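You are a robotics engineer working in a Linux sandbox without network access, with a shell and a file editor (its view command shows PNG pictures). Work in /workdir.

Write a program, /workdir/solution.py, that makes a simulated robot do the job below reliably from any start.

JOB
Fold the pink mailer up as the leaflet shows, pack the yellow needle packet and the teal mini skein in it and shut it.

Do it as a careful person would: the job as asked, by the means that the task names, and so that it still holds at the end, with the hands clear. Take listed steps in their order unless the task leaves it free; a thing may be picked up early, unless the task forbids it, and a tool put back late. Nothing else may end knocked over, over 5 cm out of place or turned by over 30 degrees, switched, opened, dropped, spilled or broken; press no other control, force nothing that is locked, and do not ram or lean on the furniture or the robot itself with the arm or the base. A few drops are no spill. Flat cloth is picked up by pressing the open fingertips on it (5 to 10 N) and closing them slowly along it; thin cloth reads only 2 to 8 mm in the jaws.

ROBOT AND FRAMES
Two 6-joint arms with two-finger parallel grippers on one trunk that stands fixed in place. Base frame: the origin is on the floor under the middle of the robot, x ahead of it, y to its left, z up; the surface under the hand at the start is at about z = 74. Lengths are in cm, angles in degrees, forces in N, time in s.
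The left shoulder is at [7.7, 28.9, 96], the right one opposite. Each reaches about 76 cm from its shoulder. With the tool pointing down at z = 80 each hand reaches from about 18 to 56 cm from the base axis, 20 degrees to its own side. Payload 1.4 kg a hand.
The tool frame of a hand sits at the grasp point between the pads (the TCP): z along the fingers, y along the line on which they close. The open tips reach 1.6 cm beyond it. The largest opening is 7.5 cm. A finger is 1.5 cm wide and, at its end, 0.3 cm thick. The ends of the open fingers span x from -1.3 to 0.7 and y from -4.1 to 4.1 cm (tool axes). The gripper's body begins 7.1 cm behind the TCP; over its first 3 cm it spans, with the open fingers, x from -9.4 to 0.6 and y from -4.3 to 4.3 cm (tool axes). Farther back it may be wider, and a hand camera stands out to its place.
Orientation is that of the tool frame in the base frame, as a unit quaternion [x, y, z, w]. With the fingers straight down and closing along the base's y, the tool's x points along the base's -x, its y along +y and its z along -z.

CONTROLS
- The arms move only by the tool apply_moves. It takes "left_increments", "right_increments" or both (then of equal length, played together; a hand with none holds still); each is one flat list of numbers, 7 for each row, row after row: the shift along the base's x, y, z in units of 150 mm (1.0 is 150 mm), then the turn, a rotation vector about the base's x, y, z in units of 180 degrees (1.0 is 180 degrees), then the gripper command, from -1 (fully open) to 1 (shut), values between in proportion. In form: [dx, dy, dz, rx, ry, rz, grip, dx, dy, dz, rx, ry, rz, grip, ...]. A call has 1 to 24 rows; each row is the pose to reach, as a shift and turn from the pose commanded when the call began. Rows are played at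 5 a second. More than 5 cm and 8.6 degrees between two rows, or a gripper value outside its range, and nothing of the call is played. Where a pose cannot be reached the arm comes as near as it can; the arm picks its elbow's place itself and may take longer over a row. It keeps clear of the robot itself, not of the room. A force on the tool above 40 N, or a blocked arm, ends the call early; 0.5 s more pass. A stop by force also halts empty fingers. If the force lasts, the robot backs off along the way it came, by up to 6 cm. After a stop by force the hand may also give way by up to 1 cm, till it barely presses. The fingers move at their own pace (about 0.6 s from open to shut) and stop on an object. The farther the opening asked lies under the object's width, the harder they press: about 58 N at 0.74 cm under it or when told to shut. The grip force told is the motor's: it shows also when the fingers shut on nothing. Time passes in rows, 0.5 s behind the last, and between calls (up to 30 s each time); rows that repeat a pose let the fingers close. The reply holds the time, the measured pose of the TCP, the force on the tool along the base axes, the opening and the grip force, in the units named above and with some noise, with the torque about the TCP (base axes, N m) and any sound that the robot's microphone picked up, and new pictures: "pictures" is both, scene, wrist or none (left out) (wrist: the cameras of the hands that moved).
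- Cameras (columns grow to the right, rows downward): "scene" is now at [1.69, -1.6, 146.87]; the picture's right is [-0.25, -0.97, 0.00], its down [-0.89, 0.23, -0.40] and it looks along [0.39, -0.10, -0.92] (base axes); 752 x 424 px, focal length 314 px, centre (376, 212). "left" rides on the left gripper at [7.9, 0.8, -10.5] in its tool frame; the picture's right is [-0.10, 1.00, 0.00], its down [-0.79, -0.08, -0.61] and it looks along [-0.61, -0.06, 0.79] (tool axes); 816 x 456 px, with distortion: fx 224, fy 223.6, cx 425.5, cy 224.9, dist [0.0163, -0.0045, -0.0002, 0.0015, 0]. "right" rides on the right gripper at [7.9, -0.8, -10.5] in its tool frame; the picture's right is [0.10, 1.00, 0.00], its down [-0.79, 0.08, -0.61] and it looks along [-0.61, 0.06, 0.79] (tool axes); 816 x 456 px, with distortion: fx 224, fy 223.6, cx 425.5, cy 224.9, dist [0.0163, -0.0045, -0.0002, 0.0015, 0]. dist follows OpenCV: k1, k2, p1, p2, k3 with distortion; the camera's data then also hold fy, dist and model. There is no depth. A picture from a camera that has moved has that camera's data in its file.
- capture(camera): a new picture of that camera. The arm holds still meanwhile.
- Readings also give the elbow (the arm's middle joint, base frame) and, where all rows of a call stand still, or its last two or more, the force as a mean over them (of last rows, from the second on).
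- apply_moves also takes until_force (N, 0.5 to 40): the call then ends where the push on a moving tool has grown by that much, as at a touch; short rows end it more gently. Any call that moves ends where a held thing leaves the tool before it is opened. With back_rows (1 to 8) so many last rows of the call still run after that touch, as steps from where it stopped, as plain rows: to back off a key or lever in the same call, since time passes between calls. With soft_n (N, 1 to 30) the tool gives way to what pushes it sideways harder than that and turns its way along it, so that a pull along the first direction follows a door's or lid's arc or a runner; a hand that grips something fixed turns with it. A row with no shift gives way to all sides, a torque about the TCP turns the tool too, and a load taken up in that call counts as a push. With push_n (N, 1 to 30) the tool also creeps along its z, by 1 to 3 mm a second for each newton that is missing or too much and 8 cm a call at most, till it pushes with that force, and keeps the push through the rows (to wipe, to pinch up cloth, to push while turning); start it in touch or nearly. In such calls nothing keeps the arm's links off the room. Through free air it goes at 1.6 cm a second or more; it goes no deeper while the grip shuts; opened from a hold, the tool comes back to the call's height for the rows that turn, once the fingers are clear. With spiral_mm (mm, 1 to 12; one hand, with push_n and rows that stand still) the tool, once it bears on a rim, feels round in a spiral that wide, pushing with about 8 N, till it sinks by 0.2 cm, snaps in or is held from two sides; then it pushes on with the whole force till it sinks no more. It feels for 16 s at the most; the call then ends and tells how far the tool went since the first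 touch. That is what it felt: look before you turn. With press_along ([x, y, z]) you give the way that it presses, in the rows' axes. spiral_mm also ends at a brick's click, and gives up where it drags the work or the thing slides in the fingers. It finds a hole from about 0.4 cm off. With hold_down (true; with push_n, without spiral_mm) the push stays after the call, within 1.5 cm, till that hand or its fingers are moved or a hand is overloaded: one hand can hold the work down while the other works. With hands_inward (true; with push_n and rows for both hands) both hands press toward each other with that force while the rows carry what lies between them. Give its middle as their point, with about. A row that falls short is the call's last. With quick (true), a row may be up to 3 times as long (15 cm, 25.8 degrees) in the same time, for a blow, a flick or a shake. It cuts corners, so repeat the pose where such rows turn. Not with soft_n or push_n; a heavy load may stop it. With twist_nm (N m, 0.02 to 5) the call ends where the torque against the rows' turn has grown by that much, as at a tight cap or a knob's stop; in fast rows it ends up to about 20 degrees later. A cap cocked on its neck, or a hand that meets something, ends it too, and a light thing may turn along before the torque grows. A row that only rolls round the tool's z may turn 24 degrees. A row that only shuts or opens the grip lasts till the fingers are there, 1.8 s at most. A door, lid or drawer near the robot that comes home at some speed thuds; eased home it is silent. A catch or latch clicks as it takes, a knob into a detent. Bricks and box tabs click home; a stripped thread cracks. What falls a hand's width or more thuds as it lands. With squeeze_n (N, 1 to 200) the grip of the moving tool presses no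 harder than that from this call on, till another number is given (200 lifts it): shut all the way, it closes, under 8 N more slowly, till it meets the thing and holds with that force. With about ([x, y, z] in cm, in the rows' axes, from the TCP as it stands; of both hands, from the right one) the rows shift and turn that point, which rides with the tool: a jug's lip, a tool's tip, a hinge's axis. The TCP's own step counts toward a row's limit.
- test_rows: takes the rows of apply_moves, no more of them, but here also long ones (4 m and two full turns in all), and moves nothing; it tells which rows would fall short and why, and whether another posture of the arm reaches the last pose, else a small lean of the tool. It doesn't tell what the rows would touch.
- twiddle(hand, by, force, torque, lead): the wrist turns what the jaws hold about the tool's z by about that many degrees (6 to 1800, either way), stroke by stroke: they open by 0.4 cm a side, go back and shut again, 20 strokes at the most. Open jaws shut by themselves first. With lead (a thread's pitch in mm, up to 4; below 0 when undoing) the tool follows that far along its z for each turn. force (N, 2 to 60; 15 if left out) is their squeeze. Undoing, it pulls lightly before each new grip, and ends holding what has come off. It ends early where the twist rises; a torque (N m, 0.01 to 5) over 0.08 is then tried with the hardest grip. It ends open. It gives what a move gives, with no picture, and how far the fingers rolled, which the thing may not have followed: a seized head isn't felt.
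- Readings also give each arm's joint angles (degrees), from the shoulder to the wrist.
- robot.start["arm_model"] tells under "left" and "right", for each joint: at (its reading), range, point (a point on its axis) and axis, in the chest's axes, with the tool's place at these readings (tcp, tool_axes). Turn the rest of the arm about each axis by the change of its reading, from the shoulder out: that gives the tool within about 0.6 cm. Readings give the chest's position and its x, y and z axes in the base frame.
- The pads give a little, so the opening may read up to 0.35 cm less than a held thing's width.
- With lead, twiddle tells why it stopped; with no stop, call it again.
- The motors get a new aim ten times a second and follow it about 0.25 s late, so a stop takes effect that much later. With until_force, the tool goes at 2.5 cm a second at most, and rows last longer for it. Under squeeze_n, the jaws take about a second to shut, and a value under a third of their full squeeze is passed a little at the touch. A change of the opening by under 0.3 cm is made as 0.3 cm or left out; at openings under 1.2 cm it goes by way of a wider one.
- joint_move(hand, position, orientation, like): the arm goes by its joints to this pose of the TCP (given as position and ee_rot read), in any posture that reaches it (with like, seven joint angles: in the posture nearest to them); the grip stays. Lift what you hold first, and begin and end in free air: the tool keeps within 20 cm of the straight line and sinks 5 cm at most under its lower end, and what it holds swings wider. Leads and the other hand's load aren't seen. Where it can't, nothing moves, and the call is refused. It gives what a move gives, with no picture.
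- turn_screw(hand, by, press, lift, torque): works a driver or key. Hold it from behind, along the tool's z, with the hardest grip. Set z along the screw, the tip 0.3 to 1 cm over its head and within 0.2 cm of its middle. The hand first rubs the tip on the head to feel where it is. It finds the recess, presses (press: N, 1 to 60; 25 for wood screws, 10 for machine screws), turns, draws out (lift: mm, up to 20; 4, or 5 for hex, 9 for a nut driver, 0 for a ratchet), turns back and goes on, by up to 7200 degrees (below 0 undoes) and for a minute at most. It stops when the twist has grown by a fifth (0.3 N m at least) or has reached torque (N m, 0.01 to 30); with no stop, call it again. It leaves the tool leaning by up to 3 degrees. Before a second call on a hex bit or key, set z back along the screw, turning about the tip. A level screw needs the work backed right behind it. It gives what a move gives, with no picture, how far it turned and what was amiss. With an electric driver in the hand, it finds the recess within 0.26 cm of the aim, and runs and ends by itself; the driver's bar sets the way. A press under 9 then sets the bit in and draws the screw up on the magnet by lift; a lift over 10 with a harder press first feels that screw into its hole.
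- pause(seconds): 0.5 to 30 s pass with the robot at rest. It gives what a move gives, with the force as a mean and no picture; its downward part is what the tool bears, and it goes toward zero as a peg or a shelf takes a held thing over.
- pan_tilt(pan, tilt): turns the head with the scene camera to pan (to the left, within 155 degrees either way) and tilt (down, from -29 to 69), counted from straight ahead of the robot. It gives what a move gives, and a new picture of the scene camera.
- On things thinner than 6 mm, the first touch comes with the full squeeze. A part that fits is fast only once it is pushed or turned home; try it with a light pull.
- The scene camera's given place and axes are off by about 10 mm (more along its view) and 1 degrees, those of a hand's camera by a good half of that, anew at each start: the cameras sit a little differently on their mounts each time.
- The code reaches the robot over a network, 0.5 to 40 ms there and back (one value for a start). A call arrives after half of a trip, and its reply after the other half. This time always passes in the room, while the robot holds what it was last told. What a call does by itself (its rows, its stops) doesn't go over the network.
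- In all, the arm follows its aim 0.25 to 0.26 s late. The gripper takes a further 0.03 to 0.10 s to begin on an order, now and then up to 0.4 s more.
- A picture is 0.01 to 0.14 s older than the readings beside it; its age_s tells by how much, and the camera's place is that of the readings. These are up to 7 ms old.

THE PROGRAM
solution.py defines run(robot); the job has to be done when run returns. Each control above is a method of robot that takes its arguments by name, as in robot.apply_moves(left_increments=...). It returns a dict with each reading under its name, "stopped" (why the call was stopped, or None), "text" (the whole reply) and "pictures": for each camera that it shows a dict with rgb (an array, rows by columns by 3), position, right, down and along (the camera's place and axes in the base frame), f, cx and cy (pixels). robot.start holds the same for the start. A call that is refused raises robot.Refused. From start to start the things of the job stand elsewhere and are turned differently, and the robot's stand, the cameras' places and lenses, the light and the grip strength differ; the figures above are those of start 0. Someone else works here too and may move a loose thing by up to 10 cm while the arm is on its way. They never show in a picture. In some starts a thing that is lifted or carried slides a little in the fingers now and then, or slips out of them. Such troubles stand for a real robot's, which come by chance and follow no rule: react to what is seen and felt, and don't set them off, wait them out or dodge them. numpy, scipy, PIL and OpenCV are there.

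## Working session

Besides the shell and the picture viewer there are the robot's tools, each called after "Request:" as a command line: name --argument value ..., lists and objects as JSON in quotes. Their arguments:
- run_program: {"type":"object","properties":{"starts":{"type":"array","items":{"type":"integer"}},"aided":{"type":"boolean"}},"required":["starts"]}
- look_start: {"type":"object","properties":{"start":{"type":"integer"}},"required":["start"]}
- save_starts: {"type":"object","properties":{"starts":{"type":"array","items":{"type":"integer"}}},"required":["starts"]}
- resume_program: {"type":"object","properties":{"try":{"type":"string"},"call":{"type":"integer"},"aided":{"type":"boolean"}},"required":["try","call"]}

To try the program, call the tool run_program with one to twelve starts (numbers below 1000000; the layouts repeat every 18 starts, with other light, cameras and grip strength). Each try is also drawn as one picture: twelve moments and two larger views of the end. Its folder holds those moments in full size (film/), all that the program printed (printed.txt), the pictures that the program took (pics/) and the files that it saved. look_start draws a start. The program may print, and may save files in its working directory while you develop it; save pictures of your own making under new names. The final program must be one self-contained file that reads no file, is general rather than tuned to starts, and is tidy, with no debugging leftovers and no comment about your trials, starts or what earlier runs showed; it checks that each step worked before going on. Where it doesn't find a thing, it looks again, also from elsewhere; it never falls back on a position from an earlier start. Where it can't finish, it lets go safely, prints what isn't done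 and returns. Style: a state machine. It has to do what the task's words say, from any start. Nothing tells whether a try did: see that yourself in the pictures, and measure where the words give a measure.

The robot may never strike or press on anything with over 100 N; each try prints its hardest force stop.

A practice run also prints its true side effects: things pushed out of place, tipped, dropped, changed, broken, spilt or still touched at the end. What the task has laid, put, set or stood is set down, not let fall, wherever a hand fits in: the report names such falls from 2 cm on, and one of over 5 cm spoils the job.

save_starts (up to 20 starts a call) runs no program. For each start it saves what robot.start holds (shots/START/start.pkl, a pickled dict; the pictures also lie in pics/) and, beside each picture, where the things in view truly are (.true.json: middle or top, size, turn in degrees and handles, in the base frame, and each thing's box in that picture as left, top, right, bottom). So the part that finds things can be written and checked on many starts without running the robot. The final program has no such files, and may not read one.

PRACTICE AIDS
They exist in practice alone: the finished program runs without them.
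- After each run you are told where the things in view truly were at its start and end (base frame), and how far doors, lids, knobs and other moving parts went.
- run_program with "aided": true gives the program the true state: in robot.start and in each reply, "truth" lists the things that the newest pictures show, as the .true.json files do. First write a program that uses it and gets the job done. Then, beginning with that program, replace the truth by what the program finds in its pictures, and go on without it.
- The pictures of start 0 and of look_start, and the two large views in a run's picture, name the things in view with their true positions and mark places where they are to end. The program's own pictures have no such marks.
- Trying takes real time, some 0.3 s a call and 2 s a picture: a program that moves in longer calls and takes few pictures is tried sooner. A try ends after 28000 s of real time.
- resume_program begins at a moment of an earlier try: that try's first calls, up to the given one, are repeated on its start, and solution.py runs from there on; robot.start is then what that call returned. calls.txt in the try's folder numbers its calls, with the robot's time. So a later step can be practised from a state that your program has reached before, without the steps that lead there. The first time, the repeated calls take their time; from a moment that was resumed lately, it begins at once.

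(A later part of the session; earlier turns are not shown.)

```bash
cd /workdir && cat lib3.py && cat dev3.py && cat mk.py
```

```text
from lib2 import *

# ---------------------------------------------------------------- moving

TIP = np.array([0.1, 0., 1.6])
HAND_CORNERS = np.array([[x, y, z] for x, z in ((.6, -6.3), (-9.4, -6.3), (-9.4, -9.5), (10.4, -10.4), (10.4, -13.3))
                         for y in ((-1.5, 1.5) if x > 1 else (-4.3, 4.3))])
FRICTION = np.array([.06, .3, .3, .65, .55, .8])
STIFFNESS = np.array([240., 380., 380., 15., 15., 13.])


class Trouble(Exception):
    """A step of the job cannot be done as planned."""


def attitude(yaw=0., inward=0., ahead=0.):
    """The right hand's orientation in the mailer frame: turned about itself (0: camera to the front,
    90: camera outward), then with the tips leaning inward, then with the tips leaning toward the lid."""
    return turn(0, ahead) @ turn(1, inward) @ turn(2, 90 + yaw) @ DOWN


def fingertip(finger, width):
    """The end of the right hand's inner (1) or outer (-1) finger, in the tool frame."""
    return TIP + [0, finger * (width / 2 + .15), 0]


def clears_stand(side, q):
    """Whether the hand keeps off the robot's own stand at these joint readings."""
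    p, R = forward(side, q)
    x, _, z = (p + HAND_CORNERS @ R.T).T
    return np.all((x > 17) | (z > 89.5))


class Pose:
    """A true pose of the TCP in the base frame, the opening, and the force that a point of the hand shall exert."""

    def __init__(self, p, R, width=None, force=None, tip=TIP):
        self.p, self.R, self.width, self.tip = np.array(p, float), R, width, tip
        self.force = np.zeros(3) if force is None else np.array(force, float)

    def toward(self, other, part):
        return Pose(self.p + part * (other.p - self.p), spin(part * between(self.R, other.R)) @ self.R,
                    self.width + part * (other.width - self.width), self.force + part * (other.force - self.force),
                    self.tip + part * (other.tip - self.tip))

    def moved(self, shift=(0, 0, 0), width=None, force=None):
        return Pose(self.p + shift, self.R, width, force, self.tip)


class Arm:
    """What one arm was last told, and how its joints' friction is being made up for."""

    def __init__(self, side, reading):
        self.sent = read_pose(reading, side)
        self.joints = inverse(side, *self.sent)
        self.lead, self.in_step = np.zeros(6), True
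        self.aim = Pose(*self.sent, reading[side + '_grip_width'])


class Rig:
    """The robot, driven in true poses: readings and commands pass through the belief's calibration."""

    def __init__(self, robot):
        self.robot, self.reading, self.belief = robot, robot.start, Belief()
        self.arms, self.gains, self.swaying = {side: Arm(side, robot.start) for side in SIGN}, {}, False

    def call(self, control, **arguments):
        try:
            reply = getattr(self.robot, control)(**arguments)
        except self.robot.Refused as refusal:
            raise Trouble(str(refusal)) from refusal
        if 'left_position' in reply:
            self.reading = reply
        self.swaying = control in ('apply_moves', 'joint_move')
        return reply

    def view(self, camera):
        if self.swaying:
            self.wait(.5)
        picture = self.call('capture', camera=camera)['pictures'][camera]
        if camera not in self.gains:
            self.gains[camera] = white_balance(picture['rgb'])
        return View(camera, picture, self.reading, self.gains[camera])

    def wait(self, seconds):
        self.call('pause', seconds=seconds)

    def joints_read(self, side):
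        q = inverse(side, *read_pose(self.reading, side))
        return np.delete(self.reading[side + '_joint angles'], 2) if q is None else q

    def joints_for(self, side, pose):
        q = inverse(side, pose.p - self.belief.x[Belief.SHIFT[side]], pose.R)
        return None if q is None else q - self.belief.x[Belief.OFFSETS[side]]

    def pose_at(self, side, q):
        p, R = forward(side, q + self.belief.x[Belief.OFFSETS[side]])
        return Pose(p + self.belief.x[Belief.SHIFT[side]], R)

    def pose(self, side):
        return self.pose_at(side, self.joints_read(side))

    def on(self, side, point, R, width=None, force=(0, 0, 0), tip=TIP):
        """The pose that puts a hand's tip on a point of the mailer frame; for the left hand all is mirrored."""
        origin, frame = self.belief.frame()
        frame, mirror = frame * [-SIGN[side], 1, 1], np.array([1, -SIGN[side], 1])
        return Pose(origin + frame @ (point - R @ tip), frame @ R * mirror, width, frame @ force, tip * mirror)

    def joints_near(self, side, pose):
        """Joint angles for the pose, leant about its tip as little as it takes to stay in reach and off the stand."""
        axes = unit(np.cross(pose.p - [6, 30 * SIGN[side], 0], [0, 0, 1])), np.array([0, 1., 0])
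        for lean, axis in itertools.product(np.arange(0, 16, .5), axes):
            R = spin(lean * axis) @ pose.R
            q = self.joints_for(side, Pose(pose.p + (pose.R - R) @ pose.tip, R))
            if q is not None and q[2] > 32 and clears_stand(side, q):
                return q
        raise Trouble(f'the {side} arm cannot reach {np.round(pose.p)}')

    def command(self, side, pose):
        """The pose to send so that the arm gets to this true pose in spite of friction, and exerts its force."""
        arm, q = self.arms[side], self.joints_near(side, pose)
        if pose.force[2] > -8:
            arm.lead = np.clip(arm.lead + 8 * (q - arm.joints), -FRICTION, FRICTION)
        arm.joints, arm.aim = q, pose
        p, R, points, axes = chain(side, q)
        torque = np.cross(axes, p + R @ pose.tip - points) @ pose.force / 100
        q = q + arm.lead + np.degrees(torque / STIFFNESS)
        return forward(side, np.clip(q, JOINT_LOW + .5, JOINT_HIGH - .5))

    def move(self, step=3., squeeze=None, carrying=False, **paths):
        """Plays the hands' lists of poses together, at so many cm a row."""
        paths = {side: path if isinstance(path, list) else [path] for side, path in paths.items()}
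        rows = []
        for k in range(max(map(len, paths.values()))):
            legs, count = {}, 1
            for side, path in paths.items():
                start, goal = self.arms[side].aim, path[min(k, len(path) - 1)]
                goal = Pose(goal.p, goal.R, start.width if goal.width is None else goal.width, goal.force, goal.tip)
                legs[side] = start, goal
                count = max(count, np.linalg.norm(goal.p - start.p) / step, abs(goal.width - start.width) / (2 * step),
                            np.linalg.norm(goal.force - start.force) / min(3., 6. * step),
                            np.linalg.norm(between(start.R, goal.R)) / min(7., 6. * step),
                            abs(self.joints_near(side, goal) - self.arms[side].joints)[2] / (3.3 * step))
            count = int(np.ceil(count - 1e-6))
            for j in range(1, count + 1):
                poses = {side: start.toward(goal, j / count) for side, (start, goal) in legs.items()}
                rows.append({side: Pose(*self.command(side, pose), pose.width) for side, pose in poses.items()})
        self.play(rows, squeeze, carrying)

    def short_rows(self, rows, gently):
        """The rows, with more between them where a step would be too long."""
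        last, short = {side: Pose(*self.arms[side].sent, row.width) for side, row in rows[0].items()}, []
        for row in rows:
            shift, angle = (.25, 1.2) if gently and not short else (4.8, 8.4)
            count = int(max(max(np.linalg.norm(row[s].p - last[s].p) / shift,
                                np.linalg.norm(between(last[s].R, row[s].R)) / angle) for s in row)) + 1
            short += [{s: last[s].toward(row[s], j / count) for s in row} for j in range(1, count + 1)]
            last = row
        return short

    def play(self, rows, squeeze, carrying):
        """Sends the rows. Card that slides out from between the fingers ends a call, but not the move."""
        stops, stopped = 0, None
        while rows:
            rows, arguments = self.short_rows(rows, bool(stopped)), {'squeeze_n': squeeze} if squeeze else {}
            batch, rows = rows[:24], rows[24:]
            for side in batch[0]:
                p, R = self.arms[side].sent
                arguments[side + '_increments'] = [
                    float(value) for row in batch for value in
                    (*(row[side].p - p) / 15, *between(R, row[side].R) / 180, np.clip(1 - row[side].width / 3.75, -1, 1))]
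            reply = self.call('apply_moves', **arguments)
            stopped = reply['stopped'] or ''.join(re.findall('.*out of reach.*', reply['text']))
            for side, row in batch[-1].items():
                self.arms[side].sent = row.p, row.R
            if stopped:
                for arm in self.arms.values():
                    arm.in_step = False
                stops, slid, number = stops + 1, 'left the tool' in stopped, re.search(r'row (\d+)', stopped)
                if carrying or not slid or stops > 8:
                    for side in SIGN:
                        self.forget_command(side)
                    raise Trouble(stopped)
                holding = {side: Pose(*arm.sent, arm.aim.width) for side, arm in self.arms.items()}
                rows = [{**holding, **row} for row in batch[int(number[1]) - 1 if number else 0:] + rows]
                for side, arm in self.arms.items():
                    arm.sent = read_pose(self.reading, side)

    def forget_command(self, side):
        """Takes up the arm where it stands, after a move that ended early."""
        arm, width = self.arms[side], self.arms[side].aim.width
        arm.sent, arm.joints, arm.aim = read_pose(self.reading, side), self.joints_read(side), self.pose(side)
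        arm.lead, arm.aim.width = np.zeros(6), width

    def get_in_step(self, side):
        """After a stop the robot's own command is not known exactly: tells it anew, in free air."""
        arm = self.arms[side]
        if not arm.in_step:
            p, R = arm.sent
            self.call('joint_move', hand=side, position=p.tolist(), orientation=Rot.from_matrix(R).as_quat().tolist(),
                      like=list(self.reading[side + '_joint angles']))
            arm.in_step = True

    def miss(self, side):
        now, aim = self.pose(side), self.arms[side].aim
        return now.p + now.R @ TIP - aim.p - aim.R @ TIP
from job import *
import pickle, time, sys, copy, traceback
np.set_printoptions(precision=1,suppress=True,linewidth=200)
def short(n): return n.replace('pink mailer ','').replace(' wall','').replace('lid wing','wing').replace('tuck ','')
AB={n:(''.join(w[0] for w in n.split()).upper() if ' ' in n else n) for n in PANELS}
CFG=dict(fix=True,load=None,until=None,tries=9,split=None,live=None)
class Done(Exception): pass
class DevJob(Job):
    def __init__(s,robot):
        super().__init__(robot); s.n=0; s.truth={}; s.log=[]; s.shots=[]; s.looks=[]; s.state=None; s.note(robot.start); s.out=open('log.txt','w'); s.rows=[]
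    def note(s,r):
        for t in r.get('truth') or []: s.truth[short(t['name'])]=dict(t,n=s.n)
    def tang(s): return np.array([s.truth.get(n,{}).get('now',0.) for n in PANELS])
    def fresh(s): return np.array([s.truth.get(n,{}).get('n',-9)>=s.n-2 for n in PANELS])
    def tpose(s): m=s.truth.get('pink mailer'); return np.array([*m['centre'][:2],m['yaw']]) if m else np.zeros(3)
    def say(s,*a): print(*a,file=s.out,flush=True)
    def command(s,side,pose):
        s.rows.append((side,pose.p,pose.R,pose.width)); return super().command(side,pose)
    def play(s,rows,squeeze,carrying):
        n=int(CFG['split']) if CFG['split'] and len(rows)>12 else len(rows)
        for k in range(0,len(rows),n): super().play(rows[k:k+n],squeeze,carrying)
    def call(s,control,**a):
        r=super().call(control,**a); s.n+=1; s.note(r); f=sys._getframe(1)
        while f.f_code.co_name in('play','move','wait','view','call','attempt'): f=f.f_back
        tag=f'{f.f_code.co_name}:{f.f_lineno-f.f_code.co_firstlineno}'
        if control=='capture':
            pic=r['pictures'][a['camera']]; s.shots.append(dict(n=s.n,tag=tag,camera=a['camera'],pic={k:v for k,v in pic.items() if k!='rgb'},key=int(np.asarray(pic['rgb'])[::7,::7].sum()),reading={k:v for k,v in s.reading.items() if k.startswith(('left','right'))},tpose=s.tpose(),tang=s.tang(),fresh=s.fresh(),x=s.belief.x.copy(),items={k:t for k,t in s.truth.items() if 'skein' in k or 'packet' in k})); return r
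        o,F=s.belief.frame(); A=s.tang(); last=s.log[-1]['ang'] if s.log else 0*A; hs=[h for h in SIGN if h+'_increments' in a]; w=[]
        for h in hs:
            P=s.pose(h); aim=s.arms[h].aim; w.append(f"{h[0].upper()}{F.T@(P.p+P.R@aim.tip-o)} e{F.T@(P.p+P.R@aim.tip-aim.p-aim.R@aim.tip)} f{(F.T@r[h+'_force']).round().astype(int)} w{r[h+'_grip_width']:.1f}")
        m=s.truth.get('pink mailer',{}); moved=not s.log or abs(s.tpose()-s.log[-1]['pose']).max()>.25 or m.get('tilt')
        extra=[l[:70] for l in r['text'].split('\n') if l and 'allow a turn' not in l and not l.startswith(('stops so far','left_','right_','time_s','chest','head pan','scene'))]
        if tag.startswith(('press_tabs','bear:')):
            h=s.state[1]; extra.append('tab'+str(np.round(side_wall_point([A[PANEL[h+' '+k]] for k in('outer','top','inner')],6.34)[0][[0,2]]*100).astype(int)))
        if tag.startswith('bend_wing'):
            h=s.state[1]; P=s.pose(h); t=P.p+P.R@(fingertip(1,r[h+'_grip_width'])*[1,-SIGN[h],1]); tp=s.tpose(); t=turn(2,tp[2]).T@(t-[*tp[:2],TABLE]); Rr,sh=fold(A); k=PANEL['lid']; t=Rr[k].T@(t-sh[k])
            extra.append('r%.1f a%.0f s%.1f'%(np.hypot(abs(t[0])-8.2,t[2]),np.degrees(np.arctan2(t[2],abs(t[0])-8.2)),t[1]-12.21))
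        for l in r['text'].split('\n'):
            if 'leant' in l or 'out of reach' in l: s.say('  !',s.n,tag,l)
        if not(control=='pause' and a['seconds']<1): s.say(re.sub(r' +',' ',f" {s.n} {tag} {' '.join(w)} {(str(s.tpose())+(' t%d'%m['tilt'] if m.get('tilt') else '')) if moved else ''} "+' '.join(f'{AB[n]}={A[i]:.0f}' for n,i in PANEL.items() if abs(A[i]-last[i])>=1)+' '+' | '.join(extra)).replace('[ ','['))
        s.log.append(dict(n=s.n,tag=tag,state=s.state,pose=s.tpose(),ang=A,frame=(o,F),rows=s.rows,hands={h:(s.pose(h).p,s.pose(h).R,s.reading[h+'_grip_width']) for h in SIGN})); s.rows=[]
        return r
    def compare(s,kind):
        B=s.belief; e=B.x[B.POSE][[0,1,5]]-s.tpose(); e[2]=wrap(e[2]); A=s.tang(); d=(B.x[B.ANGLES]-A)*s.fresh()
        if not s.truth: s.say(' ',kind,B.x[B.POSE][[0,1,5]],' '.join(f'{AB[n]}={B.angle(n):.0f}' for n in PANELS if abs(B.angle(n))>1),s.items); return
        lim=np.array([25 if 'ear' in n or 'top' in n or 'inner' in n else 5 for n in PANELS]); bad=np.hypot(*e[:2])>1.5 or abs(e[2])>4 or np.any(abs(d)>lim)
        it=''
        for n,p in s.items.items():
            t=[t for k,t in s.truth.items() if n in k]
            if t and kind=='review':
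                ei=p-[*t[0]['centre'][:2],t[0]['yaw']]; ei[2]=wrap(2*ei[2])/2
                if abs(ei/[2,2,20]).max()>1: it+=f' {n}{ei}'
        s.say(re.sub(r' +',' ',f"  {'BAD ' if bad else ''}{kind} err{e} "+' '.join(f'{AB[n]}={B.angle(n):.0f}/{A[i]:.0f}' for n,i in PANEL.items() if abs(d[i])>=2.5 and B.spread(n)>.1)+it))
        if bad and CFG['fix']:
            if np.hypot(*e[:2])>1.5 or abs(e[2])>4: B.place(*s.tpose(),.5,1)
            for n,i in PANEL.items():
                if abs(d[i])>lim[i]: B.expect(n,A[i],2)
    def record(s,kind,f):
        d=dict(kind=kind,state=s.state,x=s.belief.x.copy(),cov=s.belief.cov.copy(),outcomes=s.outcomes,first=len(s.shots),locked=set(s.locked),items=dict(s.items)); s.looks.append(d); t=time.process_time()
        try: f()
        finally: d.update(last=len(s.shots),after=s.belief.x.copy(),cpu=time.process_time()-t,gains=s.gains)
        s.compare(kind)
    def review(s): s.record('review',super().review)
    def glance(s,side):
        s.record('glance',lambda:Job.glance(s,side))
        if CFG['live']: s.call('capture',camera='scene')
    def calibrate(s): s.record('calibrate',super().calibrate); s.say('  offsets',s.belief.x[:12],'flat',s.flat_x,'near',s.near_edge)
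    def step(s,state):
        s.state=state; s.tries[state]-=1; s.save(); s.tries[state]+=1
        if state[0]==CFG['until'] or s.tries[state]>int(CFG['tries']) and state[0] not in('align','search'): raise Done
        s.say(f'== {s.n}',*state,s.tpose(),' '.join(f'{AB[n]}={a:.0f}' for n,a in zip(PANELS,s.tang()) if abs(a)>=1 and not(abs(a-90)<5 and n.split()[0] in s.locked and 'wing' not in n)),f"t={s.reading['time_s']:.0f}")
        super().step(state)
    def save(s):
        d={k:v for k,v in s.__dict__.items() if k not in('robot','reading','out','log','shots','looks','rows','belief','arms')}
        pickle.dump((d,s.belief.x,s.belief.cov,{h:(a.sent,a.joints,a.lead,(a.aim.p,a.aim.R,a.aim.width,a.aim.force)) for h,a in s.arms.items()}),open(f'ck{s.n}.pkl','wb'))
    def load(s,path):
        d,s.belief.x,s.belief.cov,arms=pickle.load(open(path,'rb')); t=s.truth; s.__dict__.update(d); s.truth.update(t); s.tries=collections.Counter(s.tries)
        for h,t in arms.items(): a=s.arms[h]; a.sent,a.joints,a.lead=t[:3]; a.aim=Pose(*t[3])
def run(robot):
    global print
    g=DevJob(robot); import builtins
    def print(*a,**k):
        if 'file' in k: return builtins.print(*a,**k)
        builtins.print(*[str(x)[:100] for x in a],file=g.out,flush=True); builtins.print(*[str(x)[:90] for x in a])
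    if CFG['load']: g.load(CFG['load'])
    try: g.run()
    except Done: pass
    except Exception: print('CRASH',traceback.format_exc()[-600:]); g.say(traceback.format_exc())
    g.say('== end',g.n,g.tpose(),' '.join(f'{AB[n]}={a:.0f}' for n,a in zip(PANELS,g.tang())),f"t={g.reading['time_s']:.0f} cpu={time.process_time():.0f}")
    pickle.dump(dict(log=g.log,shots=g.shots,looks=g.looks),open('data.pkl','wb'))
# mk.py [final] [key=value ...]: builds solution.py (dev build unless "final")
import sys,re,glob
a=sys.argv[1:]; files=['lib1.py','lib2.py','lib3.py','job.py']+([] if 'final' in a else ['dev3.py']); src=''
for f in files: src+=('\n' if src else '')+re.sub(r'^from (dev\w*|lib\w*|job) import \*\n','',open(f).read().lstrip('\n'),flags=re.M)
for f in a:
    if f.endswith('.py'): src+='\n'+open(f).read()
for kv in a:
    if '=' in kv:
        k,v=kv.split('=')
        if k=='load': r,n=v.split('/'); v=glob.glob(f'/workdir/runs/{r}*/ck{n}.pkl')[0]
        src+=f'CFG[{k!r}]={(v if k!="fix" else v=="1")!r}\n'
open('solution.py','w').write(src); compile(src,'s','exec')
```

```bash
cd /workdir && cat lib2.py
```

```text
from lib1 import *

# ---------------------------------------------------------------- seeing

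CAMERA_AT = {side: np.array([7.9, 0.8 * s, -10.45]) for side, s in SIGN.items()}
FINGER_ENDS = np.array([[0.55, 3.93, 1.6], [0.55, -3.93, 1.6]])
TABLE_TINT = np.array([.14, 0., .16])
ITEMS = {'skein': np.array([8.4, 3.3, 3.3]), 'packet': np.array([8.5, 2.4, 1.7])}
PLAN_X, PLAN_Y = np.meshgrid(np.arange(0, 90, .5), np.arange(-70, 70, .5), indexing='ij')


def pick(image, pixels):
    pixels = np.atleast_2d(pixels).astype('f4')
    flat = pixels.reshape(len(pixels), -1, 2)
    values = cv2.remap(image, flat[..., 0], flat[..., 1], cv2.INTER_LINEAR, borderMode=cv2.BORDER_REPLICATE)
    return values.reshape(pixels.shape[:-1] + image.shape[2:])


def read_pose(reading, side):
    return np.array(reading[side + '_position'], float), Rot.from_quat(reading[side + '_ee_rot']).as_matrix()


def white_balance(rgb):
    """Channel gains that give the table, the bluest large surface in view, its usual tint."""
    pixels = cv2.resize(np.asarray(rgb), None, fx=.125, fy=.125, interpolation=cv2.INTER_AREA).reshape(-1, 3) + 1.
    pixels = pixels[pixels.min(1) > .45 * np.quantile(pixels[:, 1], .8)]
    tint = np.log(pixels / pixels[:, 1:2])
    lilac = tint[:, 2] + .3 * tint[:, 0]
    mode = tint[np.argsort(lilac)[int(.95 * len(lilac))]]
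    for _ in range(6):
        mode = np.median(tint[abs(tint - mode).max(1) < .06], 0)
    return np.exp(TABLE_TINT - mode).astype('f4')


def climb(score, x, units, steps=(4, 2, 1, .5)):
    """Pattern search: moves x by multiples of the rows of units for as long as the score grows."""
    best = score(x)
    for step in steps:
        for _ in range(6):
            before = best
            for move in units * step:
                for trial in (x + move, x - move):
                    value = score(trial)
                    if value > best:
                        best, x = value, trial
                        break
            if best == before:
                break
    return best, x


class View:
    """One picture, with its lens, the readings that go with it, and its pixels sorted by colour."""

    def __init__(self, camera, picture, reading, gains):
        self.camera, self.rgb = camera, np.asarray(picture['rgb'])
        self.position = np.array(picture['position'], float)
        self.axes = Rot.from_matrix(np.c_[picture['right'], picture['down'], picture['along']]).as_matrix()
        self.focal = np.array([picture['f'], picture.get('fy', picture['f'])], float)
        self.centre = np.array([picture['cx'], picture['cy']], float)
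        self.dist = np.array(picture.get('dist', np.zeros(5)), float)
        self.joints = {side: inverse(side, *read_pose(reading, side)) for side in SIGN}
        self.widths = {side: reading[side + '_grip_width'] for side in SIGN}
        if camera in SIGN:
            self.mount = read_pose(reading, camera)[1].T @ self.axes
        self.smooth = cv2.GaussianBlur(self.rgb.astype('f4') * gains, (0, 0), 0.7)
        red, green, blue = cv2.split(self.smooth)
        self.pink = red - 1.05 * blue - np.maximum(green - blue, 0)
        self.redness = np.log((red + 4) / (green + 4))
        red, green, blue = cv2.split(cv2.GaussianBlur(self.smooth, (0, 0), 0.8) + 1)
        warm, cool, lit = np.log(red / green), np.log(blue / green), np.maximum(red, green) > 22
        self.colours = {'card': lit & (warm > .25) & (cool > -.16) & (warm - cool > .2),
                        'table': lit & (warm > .05) & (warm < .27) & (cool > .085) & (cool < .28),
                        'skein': lit & (warm < -.3) & (cool > -.3) & (cool < .15),
                        'packet': lit & (warm > .08) & (warm < .4) & (cool < -.4)}
        self.evidence = {}

    def project(self, points, eye, axes):
        local = (points - eye) @ axes
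        depth = np.maximum(local[..., 2], 1e-3)
        x, y = np.clip(local[..., 0] / depth, -2.6, 2.6), np.clip(local[..., 1] / depth, -2.6, 2.6)
        k1, k2, p1, p2, k3 = self.dist
        r = x * x + y * y
        gain = 1 + r * (k1 + r * (k2 + r * k3))
        bent = [x * gain + 2 * p1 * x * y + p2 * (r + 2 * x * x), y * gain + p1 * (r + 2 * y * y) + 2 * p2 * x * y]
        return np.stack(bent, -1) * self.focal + self.centre

    def sees(self, points, eye, axes, border=4):
        local, pixels = (points - eye) @ axes, self.project(points, eye, axes)
        size = np.array(self.rgb.shape[1::-1])
        ahead = (local[..., 2] > 2) & (np.linalg.norm(local[..., :2], axis=-1) < 2.4 * local[..., 2])
        return ahead & np.all((pixels > border) & (pixels < size - 1 - border), -1)

    def silhouette(self, polygons, eye, axes):
        """The mask, at half size, that these polygons in space cover."""
        pixels = self.project(np.concatenate(polygons), eye, axes)
        pixels = np.round((pixels - .5) * 4).astype(np.int32)
        mask, first = np.zeros(np.array(self.rgb.shape[:2]) // 2, np.uint8), 0
        for polygon in polygons:
            cv2.fillPoly(mask, [pixels[first:first + len(polygon)]], 1, shift=3)
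            first += len(polygon)
        return mask

    def support(self, colour, polygons, eye, axes, middle):
        """How well a thing of this shape covers its colour and spares the background, in square cm."""
        if colour not in self.evidence:
            against = self.colours['table'] | self.colours['card']
            weight = np.where(self.colours[colour], 1, np.where(against, -1, -.4 * (self.smooth[..., 1] > 70)))
            self.evidence[colour] = cv2.resize(weight.astype('f4'), None, fx=.5, fy=.5, interpolation=cv2.INTER_AREA)
        mask = self.silhouette(polygons, eye, axes)
        covered = cv2.mean(self.evidence[colour], mask)[0] * cv2.countNonZero(mask)
        return covered * (2 * np.linalg.norm(middle - eye) / self.focal[0]) ** 2

    def plan(self, mask, eye, axes, height=0.):
        """A mask as seen from straight above, on the grid PLAN_X, PLAN_Y, if all lay this high over the table."""
        points = np.stack([PLAN_X, PLAN_Y, np.full(PLAN_X.shape, TABLE + height)], -1)
        return pick(mask.astype('f4'), self.project(points, eye, axes)) * self.sees(points, eye, axes, 1)


def item_faces(name, place):
    """Polygons that together cover the item, lying at x, y with a yaw: a box's faces, or a barrel's sections."""
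    if name == 'skein':
        section = np.array([(x, r * s, 0) for s in (1, -1) for x, r in ((-1, .6), (-.4, 1), (.4, 1), (1, .6))[::s]])
        faces = [section @ turn(0, angle) for angle in range(0, 180, 30)]
    else:
        ring = np.array([[-1, -1], [1, -1], [1, 1], [-1, 1]])
        faces = [np.insert(ring, axis, sign, 1) for axis in range(3) for sign in (-1, 1)]
    middle = np.array([place[0], place[1], TABLE + ITEMS[name][2] / 2])
    return [middle + (face * ITEMS[name] / 2) @ turn(2, place[2]).T for face in faces]


def item_support(name, place, sights):
    faces = item_faces(name, place)
    return sum(view.support(name, faces, eye, axes, faces[0][0]) for view, eye, axes in sights)


def find_item(name, sights):
    """The item's x, y and yaw from (view, eye, axes) triples; None if no view shows it."""
    places = []
    for view, eye, axes in sights:
        plan = view.plan(view.colours[name], eye, axes, ITEMS[name][2] / 2)
        peak = np.unravel_index(cv2.GaussianBlur(plan, (0, 0), 5).argmax(), plan.shape)
        blob = (plan > .5) & (np.hypot(PLAN_X - PLAN_X[peak], PLAN_Y - PLAN_Y[peak]) < 9)
        if blob.sum() > 1.3 * ITEMS[name][0] * ITEMS[name][1]:
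            places += [np.array([PLAN_X[blob].mean(), PLAN_Y[blob].mean(), yaw]) for yaw in range(-90, 90, 15)]
    if not places:
        return None

    def score(place):
        return item_support(name, place, sights)

    x, y, yaw = climb(score, max(places, key=score), np.diag([.2, .2, 2.]))[1]
    return np.array([x, y, (yaw + 90) % 180 - 90])


def best_offset(score, response, steps):
    """Where along each line the response peaks, nearest to where the score is highest."""
    row, k = np.arange(len(score)), np.clip(score.argmax(1), 1, len(steps) - 2)
    for _ in range(3):
        k = k + (response[row, k + 1] > response[row, k]) - 1 * (response[row, k - 1] > response[row, k])
        k = np.clip(k, 1, len(steps) - 2)
    a, b, c = response[row, k - 1], response[row, k], response[row, k + 1]
    return steps[k] + .5 * np.clip((a - c) / (2 * np.minimum(a - 2 * b + c, -1e-6)), -1, 1)


def seek_border(view, pixels, normal, scale, reach):
    """Along each normal, the nearest place where pink gives way to a lit background; and whether there is one."""
    steps = np.arange(-reach - 3, reach + 3.1, .5)
    line = pixels[:, None] + steps[None, :, None] * normal[:, None]
    pink, red = pick(view.pink, line), pick(view.smooth, line)[:, :-12, 0]
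    drop, inside, outside, steps = pink[:, 4:-8] - pink[:, 8:-4], pink[:, :-12], pink[:, 12:], steps[6:-6]
    edge = (inside > .18 * red) & (outside < .5 * inside) & (inside > 12)
    score = np.where(edge, drop / np.maximum(inside, 10), 0) * np.exp(-.5 * (steps / reach) ** 2)
    found = pixels + best_offset(score, drop, steps)[:, None] * normal
    blue = pick(view.smooth, found[:, None] + np.c_[0 * scale - 3, 4 + .5 * scale][..., None] * normal[:, None])[..., 2]
    return found, (score.max(1) > .25) & (blue[:, 1] > .85 * blue[:, 0])


def seek_cut(view, pixels, normal, scale, reach):
    """Along each normal, the nearest pale line with pink on both sides; and whether there is one."""
    steps, along = np.arange(-reach, reach + .1, .5), normal[:, ::-1] * [1, -1] * scale[:, None]
    line, aside = pixels[:, None] + steps[None, :, None] * normal[:, None], (normal.T * (2 + .2 * scale)).T[:, None]
    first, middle, second = (np.mean([pick(view.redness, line + k * aside + shift * along[:, None])
                                      for shift in (-.3, -.15, 0, .15, .3)], 0) for k in (-1, 0, 1))
    around = np.minimum(first, second)
    score = np.where(around > .26, 1 - middle / np.maximum(around, .26), 0) * np.exp(-.5 * (steps / reach) ** 2)
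    return pixels + best_offset(score, -middle, steps)[:, None] * normal, score.max(1) > .2


def match_outline(view, eye, axes, angles, reach):
    """Pairs outline points with edges in the picture: rim indices, which are cut faces, pixels, normals."""
    points, middle, outward, face = rim_points(eye, angles)
    folded, sight, rows = fold(angles), unit(eye - middle), []
    free = np.isinf(cast(eye, middle + .45 * outward, *folded)).all(0)
    bare = RIM_CUT & (np.sum(sight * outward, 1) > .3) & (cast(eye, middle + .15 * outward, *folded).min(0) > .99)
    for cut, where, wanted, seek in ((False, points, free, seek_border), (True, middle, bare & ~free, seek_cut)):
        i = np.flatnonzero(wanted & view.sees(where, eye, axes))
        if len(i):
            pixels = view.project(where[i], eye, axes)
            along = view.project(where[i] + .05 * np.cross(face[i], outward[i]), eye, axes) - pixels
            normal = unit(np.c_[along[:, 1], -along[:, 0]])
            normal[np.sum(normal * (view.project(where[i] + .05 * outward[i], eye, axes) - pixels), 1) < 0] *= -1
            found, keep = seek(view, pixels, normal, view.focal[0] / ((where[i] - eye) @ axes)[:, 2], reach)
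            rows += list(np.c_[i, np.full(len(i), cut), found, normal][keep])
    rows = np.reshape(rows, (-1, 6))
    return rows[:, 0].astype(int), rows[:, 1:2] > 0, rows[:, 2:4], rows[:, 4:]


def find_finger_ends(views):
    """Pixels of the two open fingers' ends: they stay dark while the background changes between views."""
    view = views[0]
    bright = np.sort([v.rgb.mean(2) for v in views], 0)[round(.8 * (len(views) - 1))].astype('f4')
    ends = []
    for guess in view.project(FINGER_ENDS, CAMERA_AT[view.camera], view.mount):
        x, y = guess.astype(int) - 30
        patch = cv2.resize(bright[y:y + 80, x:x + 60], None, fx=4, fy=4, interpolation=cv2.INTER_CUBIC)
        level = cv2.threshold(np.clip(patch, 0, 255).astype('u1'), 0, 1, cv2.THRESH_OTSU)[0]
        for _ in range(2):
            labels = cv2.connectedComponents((patch < level).astype('u1'))[1]
            rows, columns = np.nonzero(labels == np.bincount(labels[-1][labels[-1] > 0], minlength=2).argmax())
            top = rows.min()
            middle = columns[rows < top + 10].mean()
            above = patch[max(top - 24, 0):max(top - 12, 1), max(int(middle) - 10, 0):int(middle) + 10]
            level = (np.median(patch[rows, columns][rows < top + 60]) + np.median(above)) / 2
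        ends.append([x + (middle + .5) / 4 - .5, y + top / 4 - .5])
    return np.array(ends)


class Belief:
    """Kalman estimate of the arms' joint offsets, the cameras' mounts, and the mailer's pose and fold angles."""

    OFFSETS = {'left': slice(0, 6), 'right': slice(6, 12)}
    MOUNT = {'left': slice(12, 18), 'right': slice(18, 24), 'scene': slice(24, 30)}
    SHIFT = {'left': slice(30, 33), 'right': slice(33, 36)}
    POSE, ANGLES = slice(36, 42), slice(42, 42 + len(PANELS))
    BACKLASH = np.array([.1, .12, .1, .15, .2, .3])

    def __init__(self):
        self.x = np.zeros(self.ANGLES.stop)
        self.x[self.POSE] = [40, 0, TABLE, 0, 0, -90]
        spread = ([1.2, 1, 1, 3, 3, 3] * 2 + [.5] * 12 + [1, 1, 1.5, 1, 1, 1]
                  + [.5] * 6 + [20, 20, .05, .05, .05, 90] + [.02] * len(PANELS))
        link = np.eye(len(self.x))
        for side, s in SIGN.items():
            p, _, points, axes = chain(side, inverse(side, np.array([35, 10 * s, 85.]), DOWN))
            link[self.SHIFT[side], self.OFFSETS[side]] = -np.radians(np.cross(axes, p - points)).T
        self.cov = link @ np.diag(np.square(spread)) @ link.T

    def reset(self, k, value, spread):
        self.x[k], self.cov[k, :], self.cov[:, k] = value, 0, 0
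        self.cov[k, k] = spread ** 2

    def expect(self, panel, angle, spread):
        self.reset(self.ANGLES.start + PANEL[panel], angle, spread)

    def place(self, x, y, yaw, spread, spread_yaw):
        for k, value, s in ((0, x, spread), (1, y, spread), (5, yaw, spread_yaw)):
            self.reset(self.POSE.start + k, value, s)

    def loosen(self, spread, spread_yaw):
        for k, s in ((0, spread), (1, spread), (5, spread_yaw)):
            self.cov[self.POSE.start + k, self.POSE.start + k] += s ** 2

    def unsettle(self, spread):
        """Allows for a small change in the panels that have been bent and are not locked."""
        for k in range(self.ANGLES.start, self.ANGLES.stop):
            if self.cov[k, k] > .01:
                self.cov[k, k] += spread ** 2

    def angle(self, panel):
        return self.x[self.ANGLES][PANEL[panel]]

    def spread(self, panel):
        return np.sqrt(np.diag(self.cov)[self.ANGLES][PANEL[panel]])

    def frame(self, x=None):
        pose = (self.x if x is None else x)[self.POSE]
        return pose[:3].copy(), spin([pose[3], pose[4], 0]) @ turn(2, pose[5])

    def camera(self, view, x=None, lash=np.zeros(6)):
        """The camera's true place and axes in the base frame."""
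        x = self.x if x is None else x
        mount = x[self.MOUNT[view.camera]]
        if view.camera == 'scene':
            return view.position + view.axes @ (mount[:3] + .1 * lash[:3]), view.axes @ spin(mount[3:] + .1 * lash[3:])
        p, R = forward(view.camera, view.joints[view.camera] + x[self.OFFSETS[view.camera]] + lash)
        p = p + x[self.SHIFT[view.camera]]
        return p + R @ (CAMERA_AT[view.camera] + mount[:3]), R @ spin(mount[3:]) @ view.mount

    def eye(self, view, x=None, lash=np.zeros(6)):
        """The camera's place and axes in the mailer frame."""
        (origin, frame), (p, R) = self.frame(x), self.camera(view, x, lash)
        return frame.T @ (p - origin), frame.T @ R

    def learn_finger_ends(self, views):
        view, seen = views[0], find_finger_ends(views).ravel()
        k = self.MOUNT[view.camera]

        def predict(mount):
            return view.project(FINGER_ENDS, CAMERA_AT[view.camera] + mount[:3], spin(mount[3:]) @ view.mount).ravel()

        x = self.x.copy()
        for _ in range(3):
            slope = np.zeros((4, len(x)))
            slope[:, k] = np.array([(predict(x[k] + 1e-3 * e) - predict(x[k])) / 1e-3 for e in np.eye(6)]).T
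            gain = self.cov @ slope.T @ np.linalg.inv(slope @ self.cov @ slope.T + .6 ** 2 * np.eye(4))
            x = self.x + gain @ (seen - predict(x[k]) + slope @ (x - self.x))
        self.x, self.cov = x, self.cov - gain @ slope @ self.cov

    def linearise(self, view, x, lash, i, cut, found, normal):
        """Distances of the matched edges from the predicted outline, and their slopes over state and backlash."""
        eye, axes = self.eye(view, x, lash)
        angles = x[self.ANGLES]

        def outline(angles):
            return np.where(cut, *rim_points(eye, angles, i)[1::-1])

        def miss(points, eye, axes):
            return np.sum((view.project(points, eye, axes) - found) * normal, 1)

        points = outline(angles)
        error, full = miss(points, eye, axes), np.r_[x, lash]
        slope = np.zeros((len(i), len(full)))
        used = np.r_[self.MOUNT[view.camera], self.POSE, len(x):len(full)]
        if view.camera in SIGN:
            used = np.r_[used, self.OFFSETS[view.camera], self.SHIFT[view.camera]]
        for k, step in zip(used, 1e-3 * np.eye(len(full))[used]):
            moved = full + step
            slope[:, k] = (miss(points, *self.eye(view, moved[:-6], moved[-6:])) - error) / 1e-3
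        for k in np.flatnonzero(np.diag(self.cov)[self.ANGLES] > .01):
            bent = outline(angles + 1e-2 * np.eye(len(angles))[k])
            slope[:, self.ANGLES.start + k] = np.clip((miss(bent, eye, axes) - error) / 1e-2, -20, 20)
        return error, slope

    def fit(self, views, reaches, start=None):
        """Fits the outline in the views: state, covariance, and the number of edge points that agree."""
        n = len(self.x)
        prior = np.diag(np.r_[np.zeros(n), np.tile(self.BACKLASH ** -2, len(views))])
        prior[:n, :n] = np.linalg.inv(self.cov)
        mean = np.r_[self.x, np.zeros(6 * len(views))]
        state = mean.copy()
        if start is not None:
            state[:n] = start
        for reach in reaches:
            slots = [np.r_[:n, n + 6 * j:n + 6 * j + 6] for j in range(len(views))]
            matches = [match_outline(view, *self.eye(view, state[:n], state[slot[n:]]), state[self.ANGLES], reach)
                       for view, slot in zip(views, slots)]
            scale = max(.6, reach / 4)
            for _ in range(2):
                info, pull, agree = prior.copy(), prior @ (state - mean), 0
                for view, slot, match in zip(views, slots, matches):
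                    if len(match[0]):
                        error, slope = self.linearise(view, state[:n], state[slot[n:]], *match)
                        weight = (1 + (error / scale) ** 2) ** -2 / (2 * scale) ** 2
                        info[np.ix_(slot, slot)] += slope.T @ (slope * weight[:, None])
                        pull[slot] += slope.T @ (weight * error)
                        agree += int(np.sum(abs(error) < 1.2))
                state = state - np.linalg.solve(info, pull)
        return state[:n], np.linalg.inv(info)[:n, :n], agree

    def update(self, views, reaches=(8, 5, 3, 3), start=None):
        for side in SIGN:
            for block, spread in ((self.SHIFT[side], .04), (self.OFFSETS[side], .03)):
                self.cov[block, block] += spread ** 2 * np.eye(block.stop - block.start)
        self.x, self.cov, agree = self.fit(views, reaches, start)
        return agree

    def polygons(self, x=None):
        """The panels' outlines in the base frame."""
        origin, frame = self.frame(x)
        return [origin + corners @ frame.T for corners in panel_corners((self.x if x is None else x)[self.ANGLES])]

    def misfit(self, view, x=None):
        """The share of the mailer's silhouette that shows table, or that card next to it sticks out by."""
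        mask = view.silhouette(self.polygons(x), *self.camera(view, x))
        inner, outer, around = (cv2.morphologyEx(mask, kind, np.ones((size, size), 'u1')) > 0 for kind, size in
                                ((cv2.MORPH_ERODE, 3), (cv2.MORPH_DILATE, 3), (cv2.MORPH_DILATE, 13)))
        table, card = (view.colours[colour][:2 * len(mask):2, :2 * len(mask.T):2] for colour in ('table', 'card'))
        if np.sum(card & inner) < .1 * inner.sum():
            return 1.
        return (np.sum(table & inner) + np.sum(card & around & ~outer)) / max(inner.sum(), 1)

    def locate(self, view):
        """Searches the whole table for the mailer as it is thought to be folded."""
        eye, axes = self.camera(view)
        seen = view.plan(view.colours['card'], eye, axes) - view.plan(view.colours['table'], eye, axes)
        seen = cv2.copyMakeBorder(seen, 50, 50, 50, 50, cv2.BORDER_CONSTANT)
        trial, best = self.x.copy(), (-np.inf,)
        trial[self.POSE][:2] = 40, 0
        for yaw in range(-180, 180, 5):
            trial[self.POSE][5] = yaw
            mask = cv2.resize(view.silhouette(self.polygons(trial), eye, axes), None, fx=2, fy=2)
            _, value, _, (column, row) = cv2.minMaxLoc(cv2.matchTemplate(seen, view.plan(mask, eye, axes), cv2.TM_CCORR))
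            best = max(best, (value, 40 + (row - 50) / 2, (column - 50) / 2, wrap(yaw + 90) - 90))
        self.place(*best[1:], 1, 3)

    def aim_cameras(self, views):
        """The estimate moved, within its spread, to where the silhouettes in these views fit best."""
        def sights(x):
            return [self.eye(view, x) for view in views]

        now = sights(self.x)
        slope = np.array([np.concatenate([np.r_[moved[0] - eye, 20 * np.radians(between(axes, moved[1]))]
                                          for (eye, axes), moved in zip(now, sights(self.x + step))])
                          for step in 1e-3 * np.eye(len(self.x))]).T / 1e-3
        variance, directions = np.linalg.eigh(slope @ self.cov @ slope.T)
        units = (self.cov @ slope.T @ directions[:, -9:] / np.sqrt(variance[-9:])).T[::-1]

        def score(z):
            x = self.x + z @ units
            polygons, middle = self.polygons(x), self.frame(x)[0]
            return sum(view.support('card', polygons, *self.camera(view, x), middle) for view in views) - z @ z

        return self.x + climb(score, np.zeros(len(units)), np.eye(len(units)), (1, .5, .25, .12))[1] @ units

    def calibrate(self, views):
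        """Learns a hand's and its camera's errors from its views of the flat blank; tells whether all then fit."""
        self.learn_finger_ends(views)
        return self.update(views, (12, 8, 5, 3, 3), self.aim_cameras(views)) > 80 * len(views)

    def fit_silhouette(self, views, outcome):
        """Takes on an outcome (panel: angle) and adjusts it and the pose to the views; tells how well it fits."""
        cameras, middle = [self.camera(view) for view in views], self.frame()[0]
        expected, free = self.x.copy(), [self.ANGLES.start + PANEL[panel] for panel in outcome]
        expected[free] = list(outcome.values())

        def score(x):
            polygons = self.polygons(x)
            return (sum(view.support('card', polygons, *camera, middle) for view, camera in zip(views, cameras))
                    - .15 * np.sum(abs(x - expected)[free]))

        units = np.eye(len(expected))[[*(self.POSE.start + np.array([0, 1, 5])), *free]]
        value, x = climb(score, expected, units * np.c_[[.25, .25, 1] + [3] * len(free)])
        self.place(*x[self.POSE][[0, 1, 5]], .5, 1.5)
        for panel in outcome:
            self.expect(panel, x[self.ANGLES][PANEL[panel]], 4)
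        return value

    def choose(self, views, outcomes):
        """Takes on the outcome that silhouettes and edges bear out best."""
        trials = [copy.deepcopy(self) for _ in outcomes]
        values = np.array([trial.fit_silhouette(views, outcome) for trial, outcome in zip(trials, outcomes)])
        for k in np.flatnonzero(values > values.max() - 60):
            values[k] += trials[k].update(views, (12, 8, 5, 3, 3))
        self.x, self.cov = trials[values.argmax()].x, trials[values.argmax()].cov
```

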